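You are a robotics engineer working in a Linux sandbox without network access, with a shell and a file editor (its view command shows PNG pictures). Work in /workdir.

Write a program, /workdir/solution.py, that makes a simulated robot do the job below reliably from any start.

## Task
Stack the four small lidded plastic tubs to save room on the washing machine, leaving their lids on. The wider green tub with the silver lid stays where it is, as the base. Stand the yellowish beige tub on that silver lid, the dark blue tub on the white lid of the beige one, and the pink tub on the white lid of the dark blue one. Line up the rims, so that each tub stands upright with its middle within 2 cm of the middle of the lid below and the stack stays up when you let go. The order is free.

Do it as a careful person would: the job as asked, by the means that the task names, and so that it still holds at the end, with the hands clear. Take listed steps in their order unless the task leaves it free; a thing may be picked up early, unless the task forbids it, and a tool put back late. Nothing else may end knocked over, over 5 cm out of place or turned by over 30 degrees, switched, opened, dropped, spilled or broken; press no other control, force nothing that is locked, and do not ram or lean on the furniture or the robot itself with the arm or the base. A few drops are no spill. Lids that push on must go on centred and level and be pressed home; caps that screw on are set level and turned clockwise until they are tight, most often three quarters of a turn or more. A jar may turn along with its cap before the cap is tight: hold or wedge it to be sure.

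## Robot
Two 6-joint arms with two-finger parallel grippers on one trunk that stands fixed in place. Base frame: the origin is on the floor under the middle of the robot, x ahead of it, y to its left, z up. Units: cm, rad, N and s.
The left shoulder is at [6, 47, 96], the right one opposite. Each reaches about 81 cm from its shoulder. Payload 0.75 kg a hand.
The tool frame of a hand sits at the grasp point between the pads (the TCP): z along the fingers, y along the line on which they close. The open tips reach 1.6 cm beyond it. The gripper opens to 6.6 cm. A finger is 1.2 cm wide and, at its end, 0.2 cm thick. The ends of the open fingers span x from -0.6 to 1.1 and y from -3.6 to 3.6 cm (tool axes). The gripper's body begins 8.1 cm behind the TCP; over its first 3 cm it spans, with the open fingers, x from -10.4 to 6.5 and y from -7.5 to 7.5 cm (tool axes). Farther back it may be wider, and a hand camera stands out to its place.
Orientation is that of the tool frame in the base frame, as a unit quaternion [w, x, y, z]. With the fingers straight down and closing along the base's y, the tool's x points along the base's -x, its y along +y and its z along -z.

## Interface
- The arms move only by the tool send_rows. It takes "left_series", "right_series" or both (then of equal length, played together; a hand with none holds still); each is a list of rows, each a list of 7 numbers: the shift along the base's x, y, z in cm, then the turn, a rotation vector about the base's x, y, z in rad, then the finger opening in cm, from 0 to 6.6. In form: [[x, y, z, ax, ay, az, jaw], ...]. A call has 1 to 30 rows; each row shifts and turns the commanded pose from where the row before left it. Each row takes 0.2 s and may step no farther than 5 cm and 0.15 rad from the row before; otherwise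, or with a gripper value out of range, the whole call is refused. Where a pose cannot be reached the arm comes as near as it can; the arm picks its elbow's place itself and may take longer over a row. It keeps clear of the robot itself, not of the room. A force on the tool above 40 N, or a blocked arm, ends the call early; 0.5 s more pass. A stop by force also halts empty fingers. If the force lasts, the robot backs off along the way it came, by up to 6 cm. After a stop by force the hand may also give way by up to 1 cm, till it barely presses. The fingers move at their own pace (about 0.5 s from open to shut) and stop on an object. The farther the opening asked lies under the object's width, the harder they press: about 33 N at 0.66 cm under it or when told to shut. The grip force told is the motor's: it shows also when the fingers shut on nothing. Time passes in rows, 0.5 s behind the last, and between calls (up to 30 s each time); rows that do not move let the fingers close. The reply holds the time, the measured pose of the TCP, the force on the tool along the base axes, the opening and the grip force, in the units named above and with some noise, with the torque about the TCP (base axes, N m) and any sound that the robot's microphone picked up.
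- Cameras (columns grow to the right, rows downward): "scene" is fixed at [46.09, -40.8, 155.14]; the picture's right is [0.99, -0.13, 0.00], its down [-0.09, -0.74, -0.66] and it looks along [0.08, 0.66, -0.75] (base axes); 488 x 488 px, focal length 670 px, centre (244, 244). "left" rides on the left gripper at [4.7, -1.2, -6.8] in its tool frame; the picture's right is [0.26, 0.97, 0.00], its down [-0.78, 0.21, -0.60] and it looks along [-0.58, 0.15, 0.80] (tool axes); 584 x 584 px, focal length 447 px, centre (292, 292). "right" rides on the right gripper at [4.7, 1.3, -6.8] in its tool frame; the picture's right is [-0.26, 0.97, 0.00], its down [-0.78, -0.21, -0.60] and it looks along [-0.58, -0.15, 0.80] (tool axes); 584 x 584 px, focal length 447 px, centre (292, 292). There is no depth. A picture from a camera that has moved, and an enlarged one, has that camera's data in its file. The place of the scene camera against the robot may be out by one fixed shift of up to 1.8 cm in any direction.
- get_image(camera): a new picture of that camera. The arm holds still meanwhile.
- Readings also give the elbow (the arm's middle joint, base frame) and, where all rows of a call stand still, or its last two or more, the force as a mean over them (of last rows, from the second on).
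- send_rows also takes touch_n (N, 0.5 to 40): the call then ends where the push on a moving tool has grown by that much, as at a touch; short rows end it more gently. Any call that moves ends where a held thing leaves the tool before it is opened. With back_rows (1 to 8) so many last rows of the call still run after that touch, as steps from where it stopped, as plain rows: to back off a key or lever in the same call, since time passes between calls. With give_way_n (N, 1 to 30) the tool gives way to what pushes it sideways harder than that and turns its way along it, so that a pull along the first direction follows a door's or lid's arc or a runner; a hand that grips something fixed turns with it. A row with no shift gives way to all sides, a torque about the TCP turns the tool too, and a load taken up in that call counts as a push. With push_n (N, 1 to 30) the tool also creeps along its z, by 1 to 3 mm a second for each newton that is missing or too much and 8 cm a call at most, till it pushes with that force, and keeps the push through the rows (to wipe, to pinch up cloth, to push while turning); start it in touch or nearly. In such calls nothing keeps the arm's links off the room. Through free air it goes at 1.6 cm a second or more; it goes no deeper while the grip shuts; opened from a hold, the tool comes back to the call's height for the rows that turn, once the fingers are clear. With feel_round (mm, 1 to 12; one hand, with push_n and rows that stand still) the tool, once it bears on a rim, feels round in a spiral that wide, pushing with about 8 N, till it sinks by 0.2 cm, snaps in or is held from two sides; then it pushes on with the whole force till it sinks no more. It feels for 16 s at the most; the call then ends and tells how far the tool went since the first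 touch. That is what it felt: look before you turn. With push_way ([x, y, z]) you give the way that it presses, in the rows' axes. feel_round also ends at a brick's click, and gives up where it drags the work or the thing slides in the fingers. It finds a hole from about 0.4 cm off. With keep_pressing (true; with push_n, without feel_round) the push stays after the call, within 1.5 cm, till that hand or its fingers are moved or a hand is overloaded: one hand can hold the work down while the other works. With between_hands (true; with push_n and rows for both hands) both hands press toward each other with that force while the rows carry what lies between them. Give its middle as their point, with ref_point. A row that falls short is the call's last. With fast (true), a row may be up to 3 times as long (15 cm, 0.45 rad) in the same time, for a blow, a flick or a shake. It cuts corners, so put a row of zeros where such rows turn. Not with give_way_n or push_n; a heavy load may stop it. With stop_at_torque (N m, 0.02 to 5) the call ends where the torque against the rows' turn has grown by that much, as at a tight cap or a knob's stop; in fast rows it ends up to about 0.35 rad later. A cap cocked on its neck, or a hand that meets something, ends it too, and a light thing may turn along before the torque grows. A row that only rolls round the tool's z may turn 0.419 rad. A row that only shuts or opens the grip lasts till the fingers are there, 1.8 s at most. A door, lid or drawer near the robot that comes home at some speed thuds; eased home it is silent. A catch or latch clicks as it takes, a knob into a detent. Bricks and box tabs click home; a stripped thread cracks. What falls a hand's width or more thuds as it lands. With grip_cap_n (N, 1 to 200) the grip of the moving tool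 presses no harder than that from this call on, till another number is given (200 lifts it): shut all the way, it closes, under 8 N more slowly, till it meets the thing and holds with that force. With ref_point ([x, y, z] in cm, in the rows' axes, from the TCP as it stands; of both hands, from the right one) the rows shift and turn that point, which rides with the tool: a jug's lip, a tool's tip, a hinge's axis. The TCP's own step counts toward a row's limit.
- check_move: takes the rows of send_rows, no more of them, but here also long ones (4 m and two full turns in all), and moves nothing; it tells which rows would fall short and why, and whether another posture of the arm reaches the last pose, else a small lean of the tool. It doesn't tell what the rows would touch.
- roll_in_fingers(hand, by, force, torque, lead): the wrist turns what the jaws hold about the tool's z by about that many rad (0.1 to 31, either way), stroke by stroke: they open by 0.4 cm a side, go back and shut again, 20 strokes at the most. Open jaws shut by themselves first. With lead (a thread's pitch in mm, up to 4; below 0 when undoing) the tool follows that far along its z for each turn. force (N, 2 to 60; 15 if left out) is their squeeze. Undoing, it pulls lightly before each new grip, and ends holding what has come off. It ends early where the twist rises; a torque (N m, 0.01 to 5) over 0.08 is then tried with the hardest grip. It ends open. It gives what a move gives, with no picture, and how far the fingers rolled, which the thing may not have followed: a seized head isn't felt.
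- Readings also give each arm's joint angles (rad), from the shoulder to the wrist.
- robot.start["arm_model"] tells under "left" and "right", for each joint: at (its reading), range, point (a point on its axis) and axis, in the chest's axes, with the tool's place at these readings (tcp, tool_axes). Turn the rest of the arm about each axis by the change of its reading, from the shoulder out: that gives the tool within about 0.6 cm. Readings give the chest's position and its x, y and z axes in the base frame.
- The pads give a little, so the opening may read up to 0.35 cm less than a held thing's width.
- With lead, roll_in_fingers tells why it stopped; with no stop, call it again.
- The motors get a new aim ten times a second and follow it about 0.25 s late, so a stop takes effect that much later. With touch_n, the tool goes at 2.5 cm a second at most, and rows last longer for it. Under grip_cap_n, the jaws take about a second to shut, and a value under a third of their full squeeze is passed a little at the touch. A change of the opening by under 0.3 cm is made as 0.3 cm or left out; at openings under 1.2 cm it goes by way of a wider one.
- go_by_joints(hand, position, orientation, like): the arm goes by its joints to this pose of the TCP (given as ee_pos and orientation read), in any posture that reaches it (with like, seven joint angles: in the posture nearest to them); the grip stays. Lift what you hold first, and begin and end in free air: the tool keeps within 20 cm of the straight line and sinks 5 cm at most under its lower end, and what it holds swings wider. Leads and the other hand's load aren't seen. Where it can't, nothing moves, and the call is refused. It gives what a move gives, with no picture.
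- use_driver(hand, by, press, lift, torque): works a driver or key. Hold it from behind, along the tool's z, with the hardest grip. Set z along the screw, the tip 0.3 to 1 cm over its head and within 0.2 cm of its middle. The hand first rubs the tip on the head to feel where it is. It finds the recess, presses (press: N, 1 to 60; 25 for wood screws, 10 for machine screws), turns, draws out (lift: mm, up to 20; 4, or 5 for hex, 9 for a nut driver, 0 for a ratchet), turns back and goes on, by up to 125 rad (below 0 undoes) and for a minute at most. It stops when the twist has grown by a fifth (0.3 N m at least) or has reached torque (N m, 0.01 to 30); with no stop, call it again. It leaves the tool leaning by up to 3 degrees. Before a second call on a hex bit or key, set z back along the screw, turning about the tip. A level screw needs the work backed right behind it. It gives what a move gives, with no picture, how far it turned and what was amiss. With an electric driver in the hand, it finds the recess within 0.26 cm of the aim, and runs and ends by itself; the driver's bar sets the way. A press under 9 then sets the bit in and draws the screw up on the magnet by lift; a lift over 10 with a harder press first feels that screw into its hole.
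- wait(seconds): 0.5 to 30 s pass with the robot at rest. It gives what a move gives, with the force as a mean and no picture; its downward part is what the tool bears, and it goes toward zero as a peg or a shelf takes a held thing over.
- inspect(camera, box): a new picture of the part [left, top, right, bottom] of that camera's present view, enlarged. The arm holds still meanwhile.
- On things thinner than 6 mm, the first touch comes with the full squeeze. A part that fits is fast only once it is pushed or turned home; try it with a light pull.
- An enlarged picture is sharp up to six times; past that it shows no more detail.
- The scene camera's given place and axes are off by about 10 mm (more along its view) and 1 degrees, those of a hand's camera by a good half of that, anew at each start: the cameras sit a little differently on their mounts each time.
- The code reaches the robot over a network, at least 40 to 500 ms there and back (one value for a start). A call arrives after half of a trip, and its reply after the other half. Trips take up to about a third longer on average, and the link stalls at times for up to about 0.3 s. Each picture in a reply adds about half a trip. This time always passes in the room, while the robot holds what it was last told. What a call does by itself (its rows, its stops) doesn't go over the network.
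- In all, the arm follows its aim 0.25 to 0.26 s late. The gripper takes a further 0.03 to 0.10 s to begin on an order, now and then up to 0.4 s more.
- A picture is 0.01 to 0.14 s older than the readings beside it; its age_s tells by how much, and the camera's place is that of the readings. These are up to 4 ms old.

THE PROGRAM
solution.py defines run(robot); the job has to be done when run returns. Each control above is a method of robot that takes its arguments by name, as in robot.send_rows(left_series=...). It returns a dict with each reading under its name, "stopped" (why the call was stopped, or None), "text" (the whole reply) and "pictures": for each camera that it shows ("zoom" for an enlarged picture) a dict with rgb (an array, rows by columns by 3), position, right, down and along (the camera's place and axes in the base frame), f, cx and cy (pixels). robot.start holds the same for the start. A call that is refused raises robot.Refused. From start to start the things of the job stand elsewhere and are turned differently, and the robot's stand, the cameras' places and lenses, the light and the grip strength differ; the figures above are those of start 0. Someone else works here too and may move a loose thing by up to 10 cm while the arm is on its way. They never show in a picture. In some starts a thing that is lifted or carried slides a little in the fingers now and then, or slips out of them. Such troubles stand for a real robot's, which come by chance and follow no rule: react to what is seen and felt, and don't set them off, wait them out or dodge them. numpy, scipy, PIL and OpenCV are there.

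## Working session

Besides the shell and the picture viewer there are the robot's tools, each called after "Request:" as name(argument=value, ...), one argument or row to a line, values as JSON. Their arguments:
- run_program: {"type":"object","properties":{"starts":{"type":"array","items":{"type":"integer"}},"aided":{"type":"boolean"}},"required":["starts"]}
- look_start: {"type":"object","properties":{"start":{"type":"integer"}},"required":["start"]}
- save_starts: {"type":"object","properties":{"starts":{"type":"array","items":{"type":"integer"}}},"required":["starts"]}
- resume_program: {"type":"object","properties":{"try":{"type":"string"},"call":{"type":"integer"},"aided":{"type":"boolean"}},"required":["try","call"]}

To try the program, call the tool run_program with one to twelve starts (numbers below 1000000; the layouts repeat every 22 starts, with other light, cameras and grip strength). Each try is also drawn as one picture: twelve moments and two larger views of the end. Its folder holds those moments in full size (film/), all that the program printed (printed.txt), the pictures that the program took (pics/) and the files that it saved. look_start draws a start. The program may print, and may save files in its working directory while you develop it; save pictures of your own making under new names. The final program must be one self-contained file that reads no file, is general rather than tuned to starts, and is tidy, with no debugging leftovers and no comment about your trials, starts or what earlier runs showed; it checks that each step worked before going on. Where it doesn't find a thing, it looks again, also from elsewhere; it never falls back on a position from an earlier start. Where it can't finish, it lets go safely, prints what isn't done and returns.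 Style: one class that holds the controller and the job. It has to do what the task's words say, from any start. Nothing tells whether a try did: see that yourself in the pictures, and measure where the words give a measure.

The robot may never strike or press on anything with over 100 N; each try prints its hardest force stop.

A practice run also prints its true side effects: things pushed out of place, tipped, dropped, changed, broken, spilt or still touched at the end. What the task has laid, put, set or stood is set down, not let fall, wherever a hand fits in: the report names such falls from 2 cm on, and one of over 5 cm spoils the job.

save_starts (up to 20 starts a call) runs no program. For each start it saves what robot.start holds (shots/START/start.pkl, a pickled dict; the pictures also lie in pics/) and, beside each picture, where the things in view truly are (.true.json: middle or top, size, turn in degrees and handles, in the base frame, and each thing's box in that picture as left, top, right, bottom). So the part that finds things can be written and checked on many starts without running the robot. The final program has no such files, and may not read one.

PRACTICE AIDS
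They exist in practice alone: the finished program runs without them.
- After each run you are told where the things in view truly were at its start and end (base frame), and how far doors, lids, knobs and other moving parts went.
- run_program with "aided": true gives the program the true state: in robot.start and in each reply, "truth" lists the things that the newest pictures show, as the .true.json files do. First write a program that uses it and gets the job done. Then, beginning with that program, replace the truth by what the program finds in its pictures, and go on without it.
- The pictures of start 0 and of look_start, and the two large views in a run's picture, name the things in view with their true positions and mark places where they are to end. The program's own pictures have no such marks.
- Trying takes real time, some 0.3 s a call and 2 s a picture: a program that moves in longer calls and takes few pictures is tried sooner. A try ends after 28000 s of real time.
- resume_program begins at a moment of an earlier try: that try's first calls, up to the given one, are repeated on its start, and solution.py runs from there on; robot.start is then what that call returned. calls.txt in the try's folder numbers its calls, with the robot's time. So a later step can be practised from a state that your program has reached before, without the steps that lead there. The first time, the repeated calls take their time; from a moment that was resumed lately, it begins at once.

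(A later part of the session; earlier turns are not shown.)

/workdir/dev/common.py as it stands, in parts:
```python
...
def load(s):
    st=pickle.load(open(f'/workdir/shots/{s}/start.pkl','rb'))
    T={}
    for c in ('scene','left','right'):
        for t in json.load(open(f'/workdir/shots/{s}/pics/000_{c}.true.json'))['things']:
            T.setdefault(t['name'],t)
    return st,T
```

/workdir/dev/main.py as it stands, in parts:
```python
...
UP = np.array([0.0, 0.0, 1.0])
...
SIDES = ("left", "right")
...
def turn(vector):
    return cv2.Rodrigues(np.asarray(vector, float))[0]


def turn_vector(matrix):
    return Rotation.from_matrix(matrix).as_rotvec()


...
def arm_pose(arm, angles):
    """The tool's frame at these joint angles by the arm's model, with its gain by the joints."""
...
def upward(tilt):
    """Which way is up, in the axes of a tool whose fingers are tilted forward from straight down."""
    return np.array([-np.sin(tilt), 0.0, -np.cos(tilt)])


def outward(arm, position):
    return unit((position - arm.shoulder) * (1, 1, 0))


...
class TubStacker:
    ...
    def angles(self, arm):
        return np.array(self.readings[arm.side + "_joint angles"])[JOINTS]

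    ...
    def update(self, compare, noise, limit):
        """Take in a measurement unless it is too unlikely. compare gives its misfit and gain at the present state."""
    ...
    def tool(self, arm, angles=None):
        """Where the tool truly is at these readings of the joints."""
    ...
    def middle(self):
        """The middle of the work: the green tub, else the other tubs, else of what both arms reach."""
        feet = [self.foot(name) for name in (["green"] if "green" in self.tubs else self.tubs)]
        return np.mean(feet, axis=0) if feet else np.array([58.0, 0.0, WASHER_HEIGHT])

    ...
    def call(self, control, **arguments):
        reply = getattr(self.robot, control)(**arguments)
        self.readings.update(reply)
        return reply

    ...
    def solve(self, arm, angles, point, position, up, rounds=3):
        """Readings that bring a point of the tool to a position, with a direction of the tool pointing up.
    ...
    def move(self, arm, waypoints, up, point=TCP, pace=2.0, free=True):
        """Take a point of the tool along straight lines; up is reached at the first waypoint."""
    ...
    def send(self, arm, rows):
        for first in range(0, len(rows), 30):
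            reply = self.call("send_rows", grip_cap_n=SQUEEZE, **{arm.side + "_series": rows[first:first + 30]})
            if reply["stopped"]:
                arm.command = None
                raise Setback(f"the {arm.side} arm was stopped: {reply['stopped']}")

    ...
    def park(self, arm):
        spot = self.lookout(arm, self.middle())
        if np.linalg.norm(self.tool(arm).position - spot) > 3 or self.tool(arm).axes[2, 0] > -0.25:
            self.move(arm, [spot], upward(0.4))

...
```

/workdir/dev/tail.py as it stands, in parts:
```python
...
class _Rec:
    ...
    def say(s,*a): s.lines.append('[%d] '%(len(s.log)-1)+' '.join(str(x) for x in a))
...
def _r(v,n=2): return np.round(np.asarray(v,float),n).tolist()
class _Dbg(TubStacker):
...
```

```bash
cd /workdir; cat runs/005_start10/trace.txt | cut -c1-330; wc -l solution.py
```

```text
[2] move left t 3.5 [36.3, 20.9, 112.0] err(rad,lat,z) [0.14, 0.03, -0.47] lean [0.7, 0.1] q [0.71, 0.18, 1.15, 0.0, 1.83, 0.02] F [-15.0, 12.5, -14.3] w 6.6
[3] move left t 5.8 [39.6, 31.4, 114.0] err(rad,lat,z) [-0.11, 0.04, -0.13] lean [0.4, -0.4] q [0.44, 0.01, 1.3, -0.0, 1.74, -0.02] F [16.1, -8.4, 11.9] w 6.6
[4] mount left True [0.182, -0.17, 0.598, 0.002, 0.001, -0.001]
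[4] look left blue[54.5, 15.7, 84.9] e[-0.8, -0.3, -0.1] | bl*(0.84 0.96 0.85 d0.39 a0.9)
[5] move left t 9.4 [24.6, 30.6, 113.9] err(rad,lat,z) [-0.38, -0.08, 0.08] lean [-0.4, 0.2] q [0.74, -0.41, 1.72, 0.0, 1.74, 0.09] F [9.0, -7.4, 8.3] w 6.6
[6] look left beige[54.9, -10.1, 84.9] e[-0.4, -0.1, -0.1]; blue[55.2, 15.9, 84.9] e[-0.1, -0.1, -0.1]; green[57.0, 3.0, 84.9] e[-0.3, -0.0, -0.1]; pink[45.0, -2.0, 84.9] e[-0.3, -0.0, -0.1] | gr*(0.91 1.00 1.00 d0.44 a0.2) be*(0.86 0.84 1.00 d0.27 a0.7) bl(0.88 0.98 1.00 d0.64 a0.5) pi*(0.94 0.97 0.71 d0.27 a1.0)
[7] move left t 12.6 [34.3, 22.6, 108.9] err(rad,lat,z) [0.4, 0.01, -0.1] lean [0.2, -0.3] q [0.72, -0.19, 1.74, 0.0, 1.2, -0.01] F [-1.9, 0.8, 4.4] w 6.6
[8] look left beige[56.0, -9.9, 85.0] e[0.7, 0.1, -0.0]; blue[55.8, 16.2, 85.0] e[0.5, 0.2, -0.0]; green[57.9, 3.2, 85.0] e[0.6, 0.2, -0.0]; pink[45.9, -1.9, 85.0] e[0.6, 0.1, -0.0] | gr(0.92 0.96 1.00 d0.48 a0.9) be(0.93 0.96 0.74 d0.51 a0.8) bl(0.91 0.99 1.00 d0.05 a0.3) pi(0.96 0.94 0.75 d0.27 a0.5)
[10] move right t 17.2 [31.7, -15.8, 112.0] err(rad,lat,z) [0.27, 0.04, -0.3] lean [0.8, -0.2] q [0.88, 0.21, 1.11, 0.0, 1.84, 0.02] F [-11.5, -15.3, -13.0] w 6.6
[11] move right t 20.1 [41.0, -29.3, 114.0] err(rad,lat,z) [0.01, -0.06, -0.14] lean [0.2, 0.2] q [0.47, 0.09, 1.2, -0.0, 1.76, -0.01] F [0.4, 1.6, -6.8] w 6.6
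[12] mount right True [0.158, -0.134, 0.723, 0.005, -0.005, -0.008]
[12] look right beige[55.8, -10.0, 85.0] e[0.5, 0.0, -0.0] | be(0.78 0.84 1.00 d1.89 a3.4)
[13] move right t 23.6 [29.6, -15.9, 114.0] err(rad,lat,z) [0.11, -0.07, 0.04] lean [0.8, -0.6] q [0.9, 0.08, 1.2, 0.0, 1.75, -0.33] F [-11.1, -14.7, -13.8] w 6.6
[14] look right beige[55.4, -9.8, 84.9] e[0.1, 0.2, -0.1]; blue[55.4, 16.2, 84.9] e[0.1, 0.2, -0.1]; green[57.4, 3.2, 84.9] e[0.1, 0.2, -0.1]; pink[45.4, -1.8, 84.9] e[0.1, 0.2, -0.1] | gr(0.90 0.94 0.85 d1.23 a1.2) be(0.91 0.97 0.70 d0.51 a0.5) bl(0.89 0.98 1.00 d0.36 a1.6) pi(0.86 0.99 1.00 d0.05 a1.1)
[15] move right t 26.6 [35.9, -17.7, 108.9] err(rad,lat,z) [-0.01, -0.04, -0.2] lean [0.3, 0.4] q [0.77, -0.06, 1.6, 0.0, 1.2, -0.07] F [11.1, 14.4, 7.4] w 6.6
[16] look right beige[55.4, -9.8, 84.9] e[0.1, 0.2, -0.1]; blue[55.4, 16.2, 84.9] e[0.0, 0.2, -0.1]; green[57.4, 3.2, 84.9] e[0.1, 0.2, -0.1]; pink[45.4, -1.8, 84.9] e[0.1, 0.2, -0.1] | gr(0.91 0.90 1.00 d0.37 a1.4) be(0.89 0.98 1.00 d0.24 a0.5) bl(0.92 0.98 1.00 d0.24 a1.0) pi(0.89 0.99 1.00 d0.11 a0.5)
[17] look scene beige[55.5, -9.8, 84.7] e[0.2, 0.2, -0.3]; green[57.5, 3.2, 84.7] e[0.2, 0.2, -0.3]; pink[45.4, -1.8, 84.8] e[0.1, 0.2, -0.2] | gr(0.49 0.72 1.00 d10.20 a4.2) be(0.50 0.70 1.00 d3.86 a3.3) REJ:bl(0.57 0.78 1.00 d10.31 a3.9) pi(0.44 0.88 1.00 d2.25 a1.9)
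[17] PLAN beige green -> None right tilt 20.0 risk 4.6 goal [57.0, -7.0, 84.7] h 86.9 cpu 1.2
[18] move right t 33.0 [51.9, -12.5, 94.5] err(rad,lat,z) [-0.09, 0.14, -0.15] lean [0.3, 0.0] q [0.65, 0.55, 1.19, 0.0, 1.04, -0.09] F [-19.2, -13.4, -5.2] w 6.6
[19] look left beige[55.5, -9.9, 84.8] e[0.2, 0.1, -0.2]; blue[55.5, 16.2, 84.8] e[0.1, 0.2, -0.2]; green[57.5, 3.2, 84.7] e[0.2, 0.2, -0.3]; pink[45.4, -1.8, 84.8] e[0.1, 0.2, -0.2] | gr(0.93 0.95 1.00 d0.07 a1.0) be(0.93 0.99 0.74 d0.29 a0.8) bl(0.91 0.99 1.00 d0.08 a0.4) pi(0.96 0.90 0.73 d0.05 a0.9)
[20] look right beige[55.4, -9.9, 84.9] e[0.1, 0.1, -0.1]; green[57.4, 3.1, 84.9] e[0.1, 0.1, -0.1] | gr(0.96 0.95 0.44 d0.09 a0.3) be(0.91 0.94 1.00 d0.23 a0.4)
[21] move right t 37.2 [52.1, -13.0, 88.7] err(rad,lat,z) [-0.1, -0.03, -0.27] lean [0.2, 0.0] q [0.64, 0.61, 1.31, 0.0, 0.87, -0.09] F [3.3, 3.0, 6.3] w 6.6
[22] look right beige[55.4, -9.9, 84.9] e[0.1, 0.1, -0.1] | be(0.92 0.88 1.00 d0.02 a0.4)
[23] move right t 39.6 [53.6, -11.6, 88.7] err(rad,lat,z) [-0.05, 0.08, -0.02] lean [-0.2, 0.0] q [0.65, 0.67, 1.18, -0.0, 0.92, -0.09] F [-19.4, -15.9, -0.9] w 6.6
[24] look right beige[55.4, -9.9, 84.9] e[0.0, 0.1, -0.1] | be(0.92 0.95 1.00 d0.03 a0.2)
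[25] move right t 42.0 [55.4, -9.9, 88.7] err(rad,lat,z) [-0.02, 0.06, 0.05] lean [-0.1, -0.1] q [0.65, 0.77, 1.0, -0.0, 1.01, -0.07] F [-22.1, -17.2, -1.7] w 6.6
[26] look right beige[55.3, -9.9, 84.9] e[0.0, 0.1, -0.1] | be(0.96 0.73 0.95 d0.06 a0.4)
[27] jaw right 0.0 5.87 18.5 F [-22.0, -17.5, -0.7]
[28] look right beige[55.4, -9.9, 84.9] e[0.0, 0.0, -0.1] | be(0.96 0.90 0.92 d0.11 a0.5)
[28]     hold [0.08, -0.04, 0.02] tilt 20.5 side 0.0 lean [0.3, 0.3] w 5.87
[29] move right t 46.6 [55.4, -9.9, 86.9] err(rad,lat,z) [-0.2, 0.03, -1.19] lean [1.2, 0.7] q [0.65, 0.78, 0.95, -0.0, 1.07, -0.06] F [-1.3, -0.9, -11.7] w 5.87
[30] look right beige[55.2, -10.0, 85.8] e[0.0, 0.1, -0.1] tilt1 | be(0.96 0.86 0.95 d0.08 a0.1)
[30]     hold [0.05, -0.03, -0.02] tilt 20.4 side 0.0 lean [1.2, 0.8] w 5.87
[31] move right t 49.1 [57.0, -7.0, 86.9] err(rad,lat,z) [-0.17, -0.11, -0.45] lean [0.4, 0.0] q [0.67, 0.93, 0.64, -0.0, 1.2, -0.07] F [-29.0, -22.6, -5.8] w 5.87
[32] look right beige[56.9, -7.2, 86.5] e[-0.0, 0.0, -0.1] | be(0.91 0.75 0.92 d0.08 a0.1)
[32]     hold [0.02, -0.0, -0.05] tilt 20.4 side 0.0 lean [0.4, 0.0] w 5.87
[33] look left beige[57.0, -7.1, 86.6] e[-0.0, 0.0, -0.0]; blue[55.3, 16.0, 84.9] e[0.0, 0.0, -0.1]; green[57.3, 3.0, 84.9] e[0.0, 0.0, -0.1]; pink[45.3, -1.9, 85.0] e[-0.0, 0.1, -0.0] | gr(0.92 0.96 1.00 d0.05 a0.5) be(0.91 0.91 0.73 d0.22 a1.7) bl(0.91 0.99 1.00 d0.08 a0.3) pi(0.96 0.93 0.73 d0.02 a0.7)
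[33]     hold [0.01, -0.0, -0.04] tilt 20.3 side -0.1 lean [0.3, -0.2] w 5.87
[34] move right t 51.8 [57.0, -7.0, 85.7] err(rad,lat,z) [-0.25, 0.04, -0.59] lean [0.8, 0.5] q [0.67, 0.95, 0.65, -0.0, 1.19, -0.08] F [-0.2, -1.3, 3.2] w 5.87
[35] look left beige[56.7, -7.1, 85.1] e[-0.1, 0.1, -0.0] tilt1; blue[55.3, 16.0, 84.9] e[-0.0, 0.0, -0.1]; green[57.3, 3.0, 84.9] e[0.0, 0.0, -0.1]; pink[45.3, -1.9, 84.9] e[-0.0, 0.1, -0.1] | gr(0.92 0.95 1.00 d0.10 a0.5) be(0.94 0.99 0.71 d0.09 a1.6) bl(0.91 0.99 1.00 d0.10 a0.4) pi(0.96 0.91 0.73 d0.05 a0.7)
[35]     hold [0.02, -0.0, -0.04] tilt 20.2 side -0.1 lean [0.7, 0.3] w 5.87
[36] move right t 54.0 [57.0, -7.0, 85.7] err(rad,lat,z) [0.0, 0.12, -0.03] lean [0.2, -0.1] q [0.67, 0.95, 0.64, 0.0, 1.2, -0.09] F [-5.8, -3.6, -9.3] w 5.87
[37] look left beige[56.9, -6.9, 85.7] e[-0.1, 0.2, -0.1]; blue[55.3, 16.0, 84.9] e[-0.0, 0.0, -0.1]; green[57.3, 3.0, 84.9] e[0.0, 0.0, -0.1]; pink[45.3, -1.9, 84.9] e[-0.0, 0.1, -0.1] | gr(0.92 0.93 1.00 d0.12 a0.4) be(0.94 0.87 0.71 d0.18 a3.1) bl(0.91 0.99 1.00 d0.08 a0.3) pi(0.96 0.91 0.73 d0.10 a0.8)
[37]     hold [0.02, -0.0, -0.04] tilt 20.1 side -0.0 lean [0.1, -0.0] w 5.87
[38] look right beige[57.0, -7.0, 85.7] e[-0.1, 0.1, -0.2] | be(0.92 0.87 0.91 d0.13 a0.2)
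[38]     hold [-0.01, -0.07, -0.09] tilt 20.3 side -0.2 lean [0.3, 0.0] w 5.87
[39] move right t 57.4 [57.0, -7.0, 84.5] err(rad,lat,z) [0.1, -0.07, 0.42] lean [-0.4, -0.5] q [0.67, 0.93, 0.7, 0.0, 1.13, -0.09] F [28.0, 22.2, 3.2] w 5.87
[40] look left beige[57.1, -7.0, 84.9] e[-0.1, 0.1, -0.1]; blue[55.3, 16.0, 84.9] e[-0.0, 0.0, -0.1]; green[57.3, 3.0, 84.8] e[0.0, 0.0, -0.2]; pink[45.3, -1.9, 84.9] e[-0.1, 0.1, -0.1] | gr(0.92 0.92 1.00 d0.14 a0.4) be(0.94 0.94 0.72 d0.10 a0.3) bl(0.91 0.99 1.00 d0.07 a0.3) pi(0.96 0.93 0.73 d0.10 a1.0)
[40]     hold [0.02, -0.04, -0.05] tilt 20.2 side -0.1 lean [-0.5, -0.5] w 5.87
[41] jaw right 6.6 6.6 0.2 F [-1.2, -1.8, -5.4]
[42] move right t 62.2 [53.9, -10.3, 89.2] err(rad,lat,z) [0.16, 0.06, 0.0] lean [0.1, -0.1] q [0.66, 0.71, 1.1, 0.0, 0.96, -0.09] F [23.0, 19.0, -1.1] w 6.6
[43] move right t 63.9 [53.9, -10.3, 94.7] err(rad,lat,z) [0.09, 0.09, 0.6] lean [-0.5, -0.3] q [0.66, 0.66, 0.99, -0.0, 1.11, -0.1] F [-3.7, -1.0, -8.8] w 6.6
[44] move right t 67.3 [35.8, -17.9, 108.9] err(rad,lat,z) [-0.32, 0.05, 0.46] lean [-0.6, -0.5] q [0.78, -0.09, 1.62, -0.01, 1.18, -0.06] F [13.2, 10.7, 5.2] w 6.6
[45] look left beige[57.1, -7.0, 84.9] e[-0.0, 0.1, -0.1]; blue[55.3, 16.0, 84.9] e[-0.0, 0.1, -0.1]; green[57.3, 3.0, 84.8] e[0.0, 0.0, -0.2]; pink[45.3, -1.9, 84.9] e[-0.0, 0.1, -0.1] | gr(0.92 0.98 1.00 d0.07 a0.8) be(0.92 0.94 1.00 d0.12 a0.5) bl(0.90 0.99 1.00 d0.09 a0.2) pi(0.96 0.89 0.72 d0.12 a0.6)
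[46] look right beige[57.0, -7.0, 84.9] e[-0.1, 0.1, -0.1]; blue[55.3, 16.1, 84.9] e[-0.0, 0.1, -0.1]; green[57.3, 3.1, 84.8] e[-0.0, 0.0, -0.2]; pink[45.3, -1.9, 84.9] e[-0.1, 0.1, -0.1] | gr(0.89 0.98 1.00 d0.39 a1.3) be(0.86 0.97 1.00 d0.14 a0.8) bl(0.91 0.99 1.00 d0.31 a0.9) pi(0.89 0.99 1.00 d0.07 a0.6)
[46] PLAN beige green -> green right tilt 44.0 risk 3.08 goal [57.3, 3.1, 90.3] h 92.5 cpu 0.0
[47] move right t 72.4 [53.5, -9.8, 94.7] err(rad,lat,z) [-0.09, -0.01, 0.44] lean [-0.3, -0.7] q [0.67, 0.44, 1.51, 0.01, 0.39, -0.03] F [-15.6, -10.2, 0.6] w 6.6
[48] look left beige[57.0, -7.0, 84.9] e[-0.1, 0.1, -0.1]; blue[55.3, 16.1, 84.9] e[-0.0, 0.1, -0.1]; green[57.3, 3.0, 84.8] e[-0.0, 0.0, -0.2]; pink[45.3, -1.9, 84.9] e[-0.1, 0.1, -0.1] | gr(0.92 0.93 1.00 d0.21 a0.6) be(0.92 0.96 1.00 d0.06 a0.5) bl(0.91 0.99 1.00 d0.10 a0.3) pi(0.96 0.92 0.72 d0.11 a0.8)
[49] look right beige[57.0, -7.0, 84.9] e[-0.1, 0.1, -0.1]; green[57.3, 3.0, 84.9] e[-0.0, 0.0, -0.1] | gr(0.95 1.00 0.64 d0.12 a0.3) be(0.91 0.91 0.53 d0.12 a0.4)
[50] move right t 76.8 [53.6, -9.9, 88.7] err(rad,lat,z) [-0.16, -0.13, -0.36] lean [-0.3, 0.5] q [0.67, 0.55, 1.58, -0.02, 0.23, -0.01] F [3.2, 2.9, 5.7] w 6.6
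[51] look right beige[57.1, -7.0, 84.9] e[-0.0, 0.1, -0.1] | be(0.88 0.83 0.98 d0.08 a0.1)
[52] move right t 79.2 [55.1, -8.6, 88.7] err(rad,lat,z) [0.02, -0.02, 0.05] lean [0.7, -0.9] q [0.67, 0.61, 1.46, 0.01, 0.29, 0.0] F [-13.7, -13.3, 0.9] w 6.6
[53] look right beige[57.0, -7.0, 84.9] e[-0.1, 0.1, -0.1] | be(0.95 0.88 0.96 d0.03 a1.9)
[54] move right t 81.6 [57.0, -7.0, 88.7] err(rad,lat,z) [0.01, -0.01, -0.03] lean [-0.4, 0.8] q [0.68, 0.69, 1.32, -0.0, 0.36, -0.04] F [-15.2, -14.2, 1.3] w 6.6
[55] look right beige[57.0, -7.0, 84.8] e[-0.1, 0.1, -0.2] | be(0.96 0.94 0.68 d0.05 a0.7)
[56] jaw right 0.0 5.89 18.4 F [-14.9, -13.8, 0.4]
[57] look right beige[57.1, -7.1, 84.9] e[-0.1, -0.1, -0.1] | be(0.95 0.93 0.73 d0.11 a1.4)
[57]     hold [0.07, -0.05, -0.04] tilt 42.3 side -0.6 lean [-1.1, -0.8] w 5.89
[58] move right t 86.2 [57.1, -7.1, 86.9] err(rad,lat,z) [-0.18, 0.17, -1.03] lean [0.9, 0.5] q [0.68, 0.68, 1.26, 0.01, 0.46, -0.04] F [-0.8, 0.3, -11.1] w 5.89
[59] look right beige[56.9, -7.1, 85.8] e[-0.1, 0.1, -0.2] tilt2 | be(0.96 0.91 0.68 d0.04 a0.7)
[59]     hold [0.08, -0.07, -0.04] tilt 42.7 side -0.9 lean [1.4, 0.6] w 5.89
[60] move right t 90.3 [57.3, 3.0, 92.5] err(rad,lat,z) [0.03, -0.06, -0.27] lean [-0.1, 0.4] q [0.78, 0.98, 0.49, -0.0, 0.91, -0.05] F [3.0, 3.5, 2.6] w 5.89
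[61] look right beige[57.4, 3.0, 92.2] e[-0.2, 0.0, -0.2] tilt1 | be(0.95 0.89 0.69 d0.08 a0.4)
[61]     hold [0.13, -0.09, -0.02] tilt 42.4 side -0.9 lean [-0.3, 0.1] w 5.89
[62] look left beige[57.4, 3.0, 92.2] e[-0.1, 0.0, -0.2] tilt1; blue[55.3, 16.0, 84.8] e[-0.0, 0.0, -0.2]; green[57.3, 3.0, 84.8] e[0.0, 0.0, -0.2]; pink[45.3, -1.9, 84.9] e[-0.0, 0.1, -0.1] | gr(0.92 0.96 1.00 d0.22 a0.9) be(0.94 0.95 0.65 d0.09 a1.8) bl(0.91 0.99 1.00 d0.09 a0.3) pi(0.96 0.91 0.71 d0.06 a0.3)
[62]     hold [0.12, -0.1, -0.01] tilt 42.7 side -0.9 lean [-0.1, 0.5] w 5.89
[63] STOP stopped in row 3 (right hand): the force on the tool passed its limit at 40 N (the readings are from after the stop); the commanded pose is now the measured one | ['t: 93.2', 'stops so far: 1, the hardest at 40 N', 'stopped in row 3 (right hand): the force on the tool passed its limit at 40 N (the readings are from aft
[63] move right t 93.2 [57.3, 3.0, 91.3] err(rad,lat,z) [-0.22, -0.07, -0.85] lean [1.0, 0.8] q [0.78, 0.98, 0.55, -0.0, 0.87, -0.04] F [-17.1, -16.8, -5.1] w 5.89
[63] RECOVER <run_path>.Setback: the right arm was stopped: stopped in row 3 (right hand): the force on the tool passed its limit at 40 N (the readings are from after the stop); the commanded pose is now the measured one
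[63] Traceback (most recent call last):
  File "solution.py", line 986, in run
    self.transfer(*transfer)
    ~~~~~~~~~~~~~^^^^^^^^^^^
  File "solution.py", line 964, in transfer
    self.set_down(leg.arm, leg)
    ~~~~~~~~~~~~~^^^^^^^^^^^^^^
  File "solution.py", line 929, in set_down
    self.bring(arm, [goal + UP], pace=0.7)
    ~~~~~~~~~~^^^^^^^^^^^^^^^^^^^^^^^^^^^^
  File "solution.py", line 906, in bring
    self.move(arm, waypoints, axis, foot, **manner)
    ~~~~~~~~~^^^^^^^^^^^^^^^^^^^^^^^^^^^^^^^^^^^^^^
  File "solution.py", line 1041, in move
    try: super().move(arm,waypoints,up,point,*a,**k)
         ~~~~~~~~~~~~^^^^^^^^^^^^^^^^^^^^^^^^^^^^^^^
  File "solution.py", line 710, in move
    self.follow(arm, path, free)
    ~~~~~~~~~~~^^^^^^^^^^^^^^^^^
  File "solution.py", line 727, in follow
    self.send(arm, rows + [[0, 0, 0, 0, 0, 0, arm.jaw]])
    ~~~~~~~~~^^^^^^^^^^^^^^^^^^^^^^^^^^^^^^^^^^^^^^^^^^^
  File "solution.py", line 739, in send
    raise Setback(f"the {arm.side} arm was stopped: {reply['stopped']}")
<run_path>.Setback: the right arm was stopped: stopped in row 3 (right hand): the force on the tool passed its limit at 40 N (the readings are from after the stop); the commanded pose is now the measured one

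During handling of the above exception, another exception occurred:

Traceback (most recent call last):
  File "solution.py", line 1054, in run
    try: job.run()
         ~~~~~~~^^
  File "solution.py", line 989, in run
    self.recover()
    ~~~~~~~~~~~~^^
  File "solution.py", line 1051, in recover
    s.robot.say('RECOVER',_tb.format_exc().strip().split('\n')[-1]); return super().recover(*a,**k)
                                                                            ~~~~~~~~~~~~~~~^^^^^^^^
  File "solution.py", line 971, in recover
    raise RuntimeError("holding")
RuntimeError: holding

[63] lag left [[-0.03, 0.24, -0.32, 0.0, -0.37, -0.03], [0.1, 1.42, 1.33, 0.0, 0.49, -0.03]] joints [0.6, 0.2, -0.1, -0.9, -1.0, 2.8]
[63] lag right [[-0.0, 0.49, -0.01, 0.0, 0.1, -0.4], [0.14, 2.94, 0.84, 0.0, 0.12, 0.07]] joints [-0.6, -0.0, 0.1, 2.4, 1.0, -2.5]
1059 solution.py
```

View /workdir/runs/005_start10/film.png

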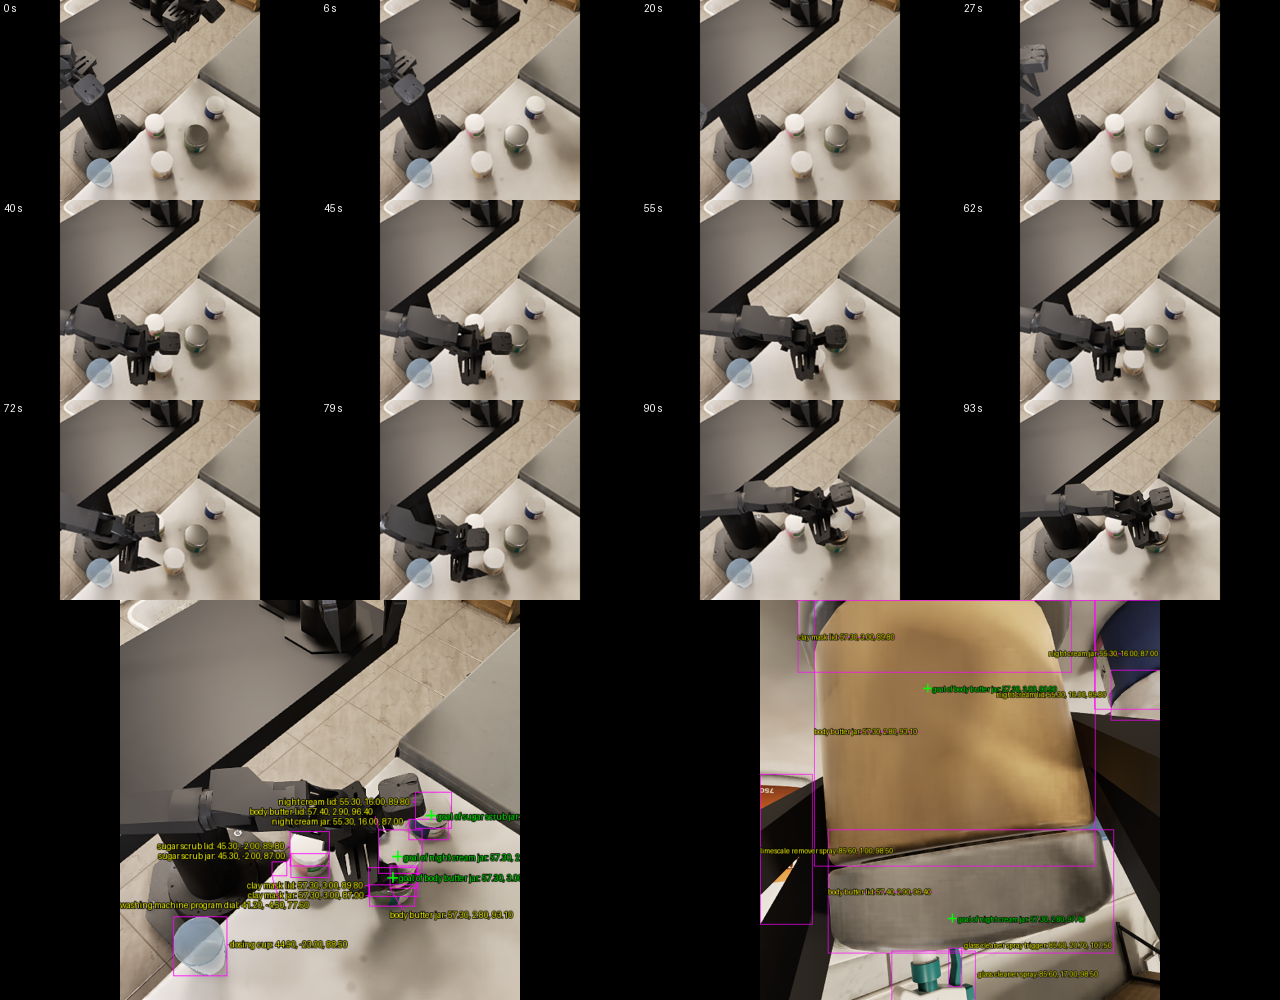

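```bash
cd /workdir/dev; cat > t12.py <<'E'
import sys,pickle; sys.path.insert(0,'/workdir/dev')
from main import *
np.set_printoptions(precision=2,suppress=True,linewidth=200)
def qR(q): return Rotation.from_quat([q[1],q[2],q[3],q[0]]).as_matrix()
def ik(arm,q,p,R):
    q=q.copy()
    for _ in range(20):
        f=arm_pose(arm,q); e=np.r_[p-f.position,30*turn_vector(R@f.axes.T)]; J=f.gain*np.array([1,1,1,30,30,30])[:,None]
        q+=np.linalg.solve(J.T@J+0.01*np.eye(6),J.T@e)
    return q
def data(path):
    L=pickle.load(open(path,'rb')); j=TubStacker(Record(start=L[0][2])); cmd={}; out=[]; prev={}
    for s in SIDES: cmd[s]=[np.array(L[0][2][s+'_ee_pos']),qR([0,0,1,0])]; prev[s]=j.angles(j.arms[s])
    for i,(n,k,r) in enumerate(L[1:],1):
        j.readings.update(r)
        if n=='go_by_joints': cmd[k['hand']]=[np.array(k['position']),qR(k['orientation'])]
        if not n.startswith('send_rows'): continue
        for s in SIDES:
            if s+'_series' not in k: continue
            for row in k[s+'_series']: cmd[s]=[cmd[s][0]+row[:3],turn(row[3:6])@cmd[s][1]]
            if r['stopped']: cmd[s]=[np.array(r[s+'_ee_pos']),qR(r[s+'_orientation'])]
            a=j.arms[s]; q=j.angles(a); qc=ik(a,q,*cmd[s]); J=arm_pose(a,q).gain.copy(); J[:3]/=100
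            W=np.r_[r[s+'_force'],r[s+'_ft_torque']]
            out.append(Record(i=i,s=s,q=q,e=q-qc,tau=J.T@W,W=W,J=J,dq=q-prev[s],w=r[s+'_width'],stop=r['stopped'])); prev[s]=q
    return out
if __name__=='__main__':
    D=data(sys.argv[1])
    for d in D: print(d.i,d.s[0],'q',d.q[[1,2,4]],'dq',np.degrees(d.dq[[1,2,4]]),'e',np.degrees(d.e),'tau',d.tau,'|F| %.0f'%np.linalg.norm(d.W[:3]),d.w)
    for j in range(6):
        A=np.array([[d.e[j],1] for d in D if d.s=='right']); b=np.array([d.tau[j] for d in D if d.s=='right']); x=np.linalg.lstsq(A,b)[0]; print(j,x,np.std(A@x-b))
E
python t12.py ../runs/005_start10/log.pkl; python - <<'E'
import pickle
L=pickle.load(open('/workdir/runs/005_start10/log.pkl','rb'))
print(L[1][1],L[1][2]['text']); print(L[63][1]); print(L[63][2]['text'])
E
```

```text
2 l q [0.18 1.15 1.83] dq [  2.18 -15.3   13.41] e [ 0.04 -0.09  1.46  0.11 -0.52  0.14] tau [ 0.05  2.27  6.2  -0.02  3.41  0.08] |F| 24 6.6
3 l q [0.01 1.3  1.74] dq [-9.97  8.54 -4.7 ] e [ 0.11  1.88 -0.12 -0.11  0.48  0.05] tau [ 0.23 -0.76 -5.45  0.03 -3.42  0.08] |F| 22 6.6
5 l q [-0.41  1.72  1.74] dq [-24.24  24.18  -0.4 ] e [ 0.01  0.95  0.41 -0.   -0.43  0.1 ] tau [-0.09 -0.4  -4.43 -0.05 -2.93 -0.04] |F| 14 6.6
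7 l q [-0.19  1.75  1.2 ] dq [ 12.95   1.38 -30.54] e [ 0.1   0.55 -0.56 -0.    0.54 -0.11] tau [ 0.22 -1.44 -0.83  0.05  0.5  -0.01] |F| 5 6.6
10 r q [0.21 1.11 1.84] dq [  2.52 -16.1   13.69] e [ 0.    0.21  0.7  -0.   -0.17  0.25] tau [-0.38  1.89  5.72 -0.12  3.38  0.04] |F| 23 6.6
11 r q [0.09 1.2  1.76] dq [-6.88  5.21 -4.58] e [ 0.07  1.95  0.9  -0.11  0.25 -0.14] tau [0.4  3.24 2.34 0.12 0.3  0.08] |F| 7 6.6
13 r q [0.08 1.2  1.75] dq [-0.34 -0.11 -0.23] e [-0.27  0.32  0.42  0.    0.04  0.02] tau [-0.26  1.68  5.95 -0.08  3.56  0.06] |F| 23 6.6
15 r q [-0.06  1.6   1.2 ] dq [ -8.08  23.09 -31.8 ] e [-0.02  2.25 -0.5   0.    0.55 -0.41] tau [ 1.05 -0.38 -5.53  0.34 -3.46 -0.03] |F| 20 6.6
18 r q [0.55 1.19 1.04] dq [ 35.18 -23.49  -9.28] e [ 0.08  0.3   0.76  0.17  0.05 -0.23] tau [ 0.52  2.94  7.09  0.06  4.33 -0.02] |F| 24 6.6
21 r q [0.61 1.31 0.87] dq [ 3.04  6.7  -9.74] e [ 0.02  0.4  -0.14  0.17  0.25 -0.09] tau [ 0.25 -3.51 -3.07 -0.02 -0.84 -0.03] |F| 8 6.6
23 r q [0.67 1.19 0.92] dq [ 3.78 -7.22  3.04] e [-0.06  0.19  1.14 -0.11 -0.36  0.09] tau [-0.63  2.02  6.76 -0.08  4.38  0.05] |F| 25 6.6
25 r q [0.77 1.   1.01] dq [  5.79 -10.77   4.98] e [-0.01  0.08  1.26 -0.29 -0.43  0.01] tau [-0.17  2.68  7.1  -0.09  4.94 -0.04] |F| 28 6.6
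27 r q [0.78 0.98 1.02] dq [ 0.52 -1.03  0.69] e [-0.01  0.59  0.23 -0.29  0.25  0.01] tau [-0.35  2.08  6.71 -0.15  4.91 -0.05] |F| 28 5.87
29 r q [0.78 0.95 1.07] dq [ 0.   -1.78  2.69] e [-0.01  3.49  0.64 -0.29  0.21  0.08] tau [ 0.08  6.91  4.21 -0.01  0.67 -0.05] |F| 12 5.87
31 r q [0.93 0.64 1.2 ] dq [  8.71 -17.59   7.85] e [-0.19  0.08  2.01 -0.11 -0.63  0.1 ] tau [ 0.15  5.45  8.65 -0.06  6.86 -0.05] |F| 37 5.87
34 r q [0.95 0.65 1.19] dq [ 0.97  0.69 -0.8 ] e [-0.12  0.68 -0.14 -0.11  0.67  0.28] tau [-0.62 -1.54 -0.53 -0.08  0.42  0.06] |F| 3 5.87
36 r q [0.95 0.64 1.2 ] dq [ 0.   -1.03  0.4 ] e [ 0.12  3.02  0.97  0.   -0.02  0.18] tau [0.47 6.08 4.34 0.04 1.52 0.  ] |F| 12 5.87
39 r q [0.93 0.7  1.13] dq [-0.97  3.61 -3.55] e [ 0.01  2.21  0.52  0.11 -0.08  0.19] tau [-0.02 -4.13 -7.91  0.01 -6.29  0.05] |F| 36 5.87
41 r q [0.93 0.7  1.14] dq [-0.11  0.11  0.11] e [ 0.01  2.1   0.64 -0.17  0.03  0.13] tau [-0.43  3.28  2.05 -0.01  0.4   0.03] |F| 6 6.6
42 r q [0.71 1.1  0.96] dq [-12.61  22.69 -10.08] e [ 0.12  3.33 -0.89  0.    0.94 -0.14] tau [ 0.62 -0.97 -6.85  0.04 -5.06 -0.1 ] |F| 30 6.6
43 r q [0.66 0.99 1.11] dq [-2.98 -6.3   8.71] e [ 0.19  2.85  0.58 -0.11  0.1   0.14] tau [0.87 4.96 3.64 0.31 0.93 0.04] |F| 10 6.6
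44 r q [-0.09  1.62  1.18] dq [-43.03  36.61   4.07] e [ 0.11  1.9  -0.25 -0.4  -0.19  0.38] tau [-0.58 -0.3  -5.28 -0.24 -3.91 -0.03] |F| 18 6.6
47 r q [0.45 1.51 0.39] dq [ 30.71  -6.42 -45.38] e [ 0.06 -0.27  1.34  0.69  0.28 -0.71] tau [ 1.07  0.23  4.89  0.07  2.96 -0.04] |F| 19 6.6
50 r q [0.55 1.58 0.23] dq [ 5.9   3.9  -9.11] e [ 0.06  0.03  0.3  -0.92 -0.21  1.13] tau [ 0.19 -3.35 -3.14 -0.07 -1.01 -0.07] |F| 7 6.6
52 r q [0.61 1.46 0.29] dq [ 3.32 -6.88  3.5 ] e [-0.12 -0.03  1.23  0.4  -0.28 -0.26] tau [-1.2   0.4   4.64  0.01  2.16  0.11] |F| 19 6.6
54 r q [0.69 1.32 0.36] dq [ 4.58 -8.31  3.84] e [-0.07  0.09  1.   -0.11  0.07  0.09] tau [-1.12  0.35  4.69  0.01  2.45  0.12] |F| 21 6.6
56 r q [0.69 1.31 0.36] dq [ 0.   -0.11  0.17] e [-0.07  0.09  0.89 -0.17  0.24  0.32] tau [-1.01  0.81  4.84 -0.01  2.42  0.09] |F| 20 5.89
58 r q [0.68 1.26 0.46] dq [-0.11 -2.98  5.5 ] e [ 0.14  3.17  1.03  0.4   0.1  -0.32] tau [ 0.46  6.79  4.26 -0.05  1.11 -0.07] |F| 11 5.89
60 r q [0.98 0.49 0.91] dq [ 17.19 -44.4   26.01] e [ 0.03  0.6   0.75 -0.17  0.12  0.16] tau [ 0.25 -1.45 -1.25  0.02 -0.61 -0.01] |F| 5 5.89
63 r q [0.98 0.55 0.87] dq [-0.29  3.5  -2.23] e [ 0.02 -0.03 -0.04 -0.01 -0.04 -0.04] tau [0.04 3.66 5.05 0.08 3.83 0.05] |F| 25 5.89
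0 [187.76  -0.03] 0.5160407836070153
1 [46.58  0.61] 2.8419852636501655
2 [306.    -0.87] 3.3309245843935096
3 [6.38 0.01] 0.11636013173178739
4 [-262.92    1.47] 2.7885901724350783
5 [0.51 0.01] 0.060211434952500385
{'hand': 'left', 'position': [36.30497824432947, 20.86705399100505, 105.7645232898552], 'orientation': [np.float64(0.0022916905350976228), np.float64(0.0005868066935125537), np.float64(0.9999958023381625), np.float64(-0.0016730566189936842)], 'like': [0.712, 0.13452802448803403, 0.0, 1.4100186829920227, 0.0, 1.592, 0.71]} t: 0.9
left_ee_pos: [36.26, 20.82, 105.09]
left_orientation: [-0.004, 0.001, 1.0, 0.004]
left_force: [-1.8, 1.5, -1.1]
left_ft_torque: [-0.04, -0.15, -0.01]
left_width: 6.6
left_gripper_force: 0.1
left_joint angles: [0.712, 0.145, 0.0, 1.417, 0.002, 1.592, 0.71]
left_elbow: [13.7, 40.3, 124.8]
right_ee_pos: [31.72, -15.74, 105.14]
right_orientation: [-0.004, -0.001, 1.0, -0.005]
right_force: [-3.7, -5.3, -5.0]
right_ft_torque: [0.39, -0.16, 0.0]
right_width: 6.6
right_gripper_force: 0.1
right_joint angles: [0.883, 0.162, 0.0, 1.391, 0.0, 1.6, 0.88]
right_elbow: [12.78, -38.72, 124.58]
chest position: [-0.0, 0.01, 96.02]
chest axes: [[1.0, 0.0, 0.0], [0.0, 1.0, 0.0], [0.0, 0.0, 1.0]]
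{'grip_cap_n': 20.0, 'right_series': [[-0.2384542546323658, -0.11073994045649638, 1.8843010381167176, 0.028824908455131033, -0.01374769208558933, -0.009300518141224092, 0.0], [-0.04213697076661305, 0.03340758653526654, -0.4579462581675955, 0.004353924018470082, 0.0004885235961626116, -0.0024944209286518375, 0.0], [0, 0, 0, 0, 0, 0, 0.0]]}
t: 93.2
left_ee_pos: [34.5, 22.18, 108.07]
left_orientation: [0.175, 0.347, 0.919, -0.065]
left_force: [-0.3, 0.7, 0.5]
left_ft_torque: [0.0, -0.02, 0.01]
left_width: 6.6
left_gripper_force: 0.0
left_joint angles: [0.716, -0.18, 0.0, 1.747, 0.002, 1.199, -0.007]
left_elbow: [6.39, 46.7, 126.59]
right_ee_pos: [56.99, 3.36, 94.31]
right_orientation: [0.337, -0.371, 0.855, 0.13]
right_force: [-17.1, -16.8, -5.1]
right_ft_torque: [0.32, -0.23, -0.01]
right_width: 5.89
right_gripper_force: 18.8
right_joint angles: [0.78, 0.979, 0.0, 0.548, -0.002, 0.874, -0.04]
right_elbow: [26.11, -27.21, 107.8]
right joints allow a turn about the tool's z of: [2.967, -2.967]
chest position: [-0.0, 0.01, 96.02]
chest axes: [[1.0, 0.0, 0.0], [0.0, 1.0, 0.0], [0.0, 0.0, 1.0]]
stops so far: 1, the hardest at 40 N
stopped in row 3 (right hand): the force on the tool passed its limit at 40 N (the readings are from after the stop); the commanded pose is now the measured one
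```

```bash
cd /workdir/dev; cat > exp1.py <<'E'

def _exp(s):
    for arm in s.arms.values():
        s.move(arm,[s.tool(arm).position*(1,1,0)+112*UP],UP@s.tool(arm).axes)
        s.park(arm)
    for arm in s.arms.values():
        o=outward(arm,s.middle()); base=arm.shoulder*(1,1,0)+105*UP; tilt=np.radians(55)
        def at(bend):
            d=60.58*np.cos(bend/2); h=9+19.97*np.cos(tilt)
            return base+o*(np.sqrt(d*d-h*h)+19.97*np.sin(tilt))
        s.move(arm,[at(1.3)],upward(tilt))
        for b in (1.1,0.9,0.7,0.55,0.45,0.35,0.25,0.35,0.45,0.55,0.7,0.9,1.1):
            try:
                s.move(arm,[at(b)],upward(tilt),pace=0.5,free=False)
                if b in (0.9,0.55,0.35):
                    s.call('wait',seconds=1.5); s.robot.say('  wait',_r(s.angles(arm),3),s.readings[arm.side+'_force'])
                    s.send(arm,[[0,0,0,0,0,0,6.6]]*3); s.robot.say('  zero',_r(s.angles(arm),3),s.readings[arm.side+'_force'])
                    s.send(arm,[[0,0,0,0,0,0,6.6]]*3); s.robot.say('  zero',_r(s.angles(arm),3),s.readings[arm.side+'_force'])
            except Setback as e: pass
        s.park(arm)
_Dbg.run=_exp
E
cat main.py tail.py exp1.py > ../solution.py
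```

```text
(no output)
```

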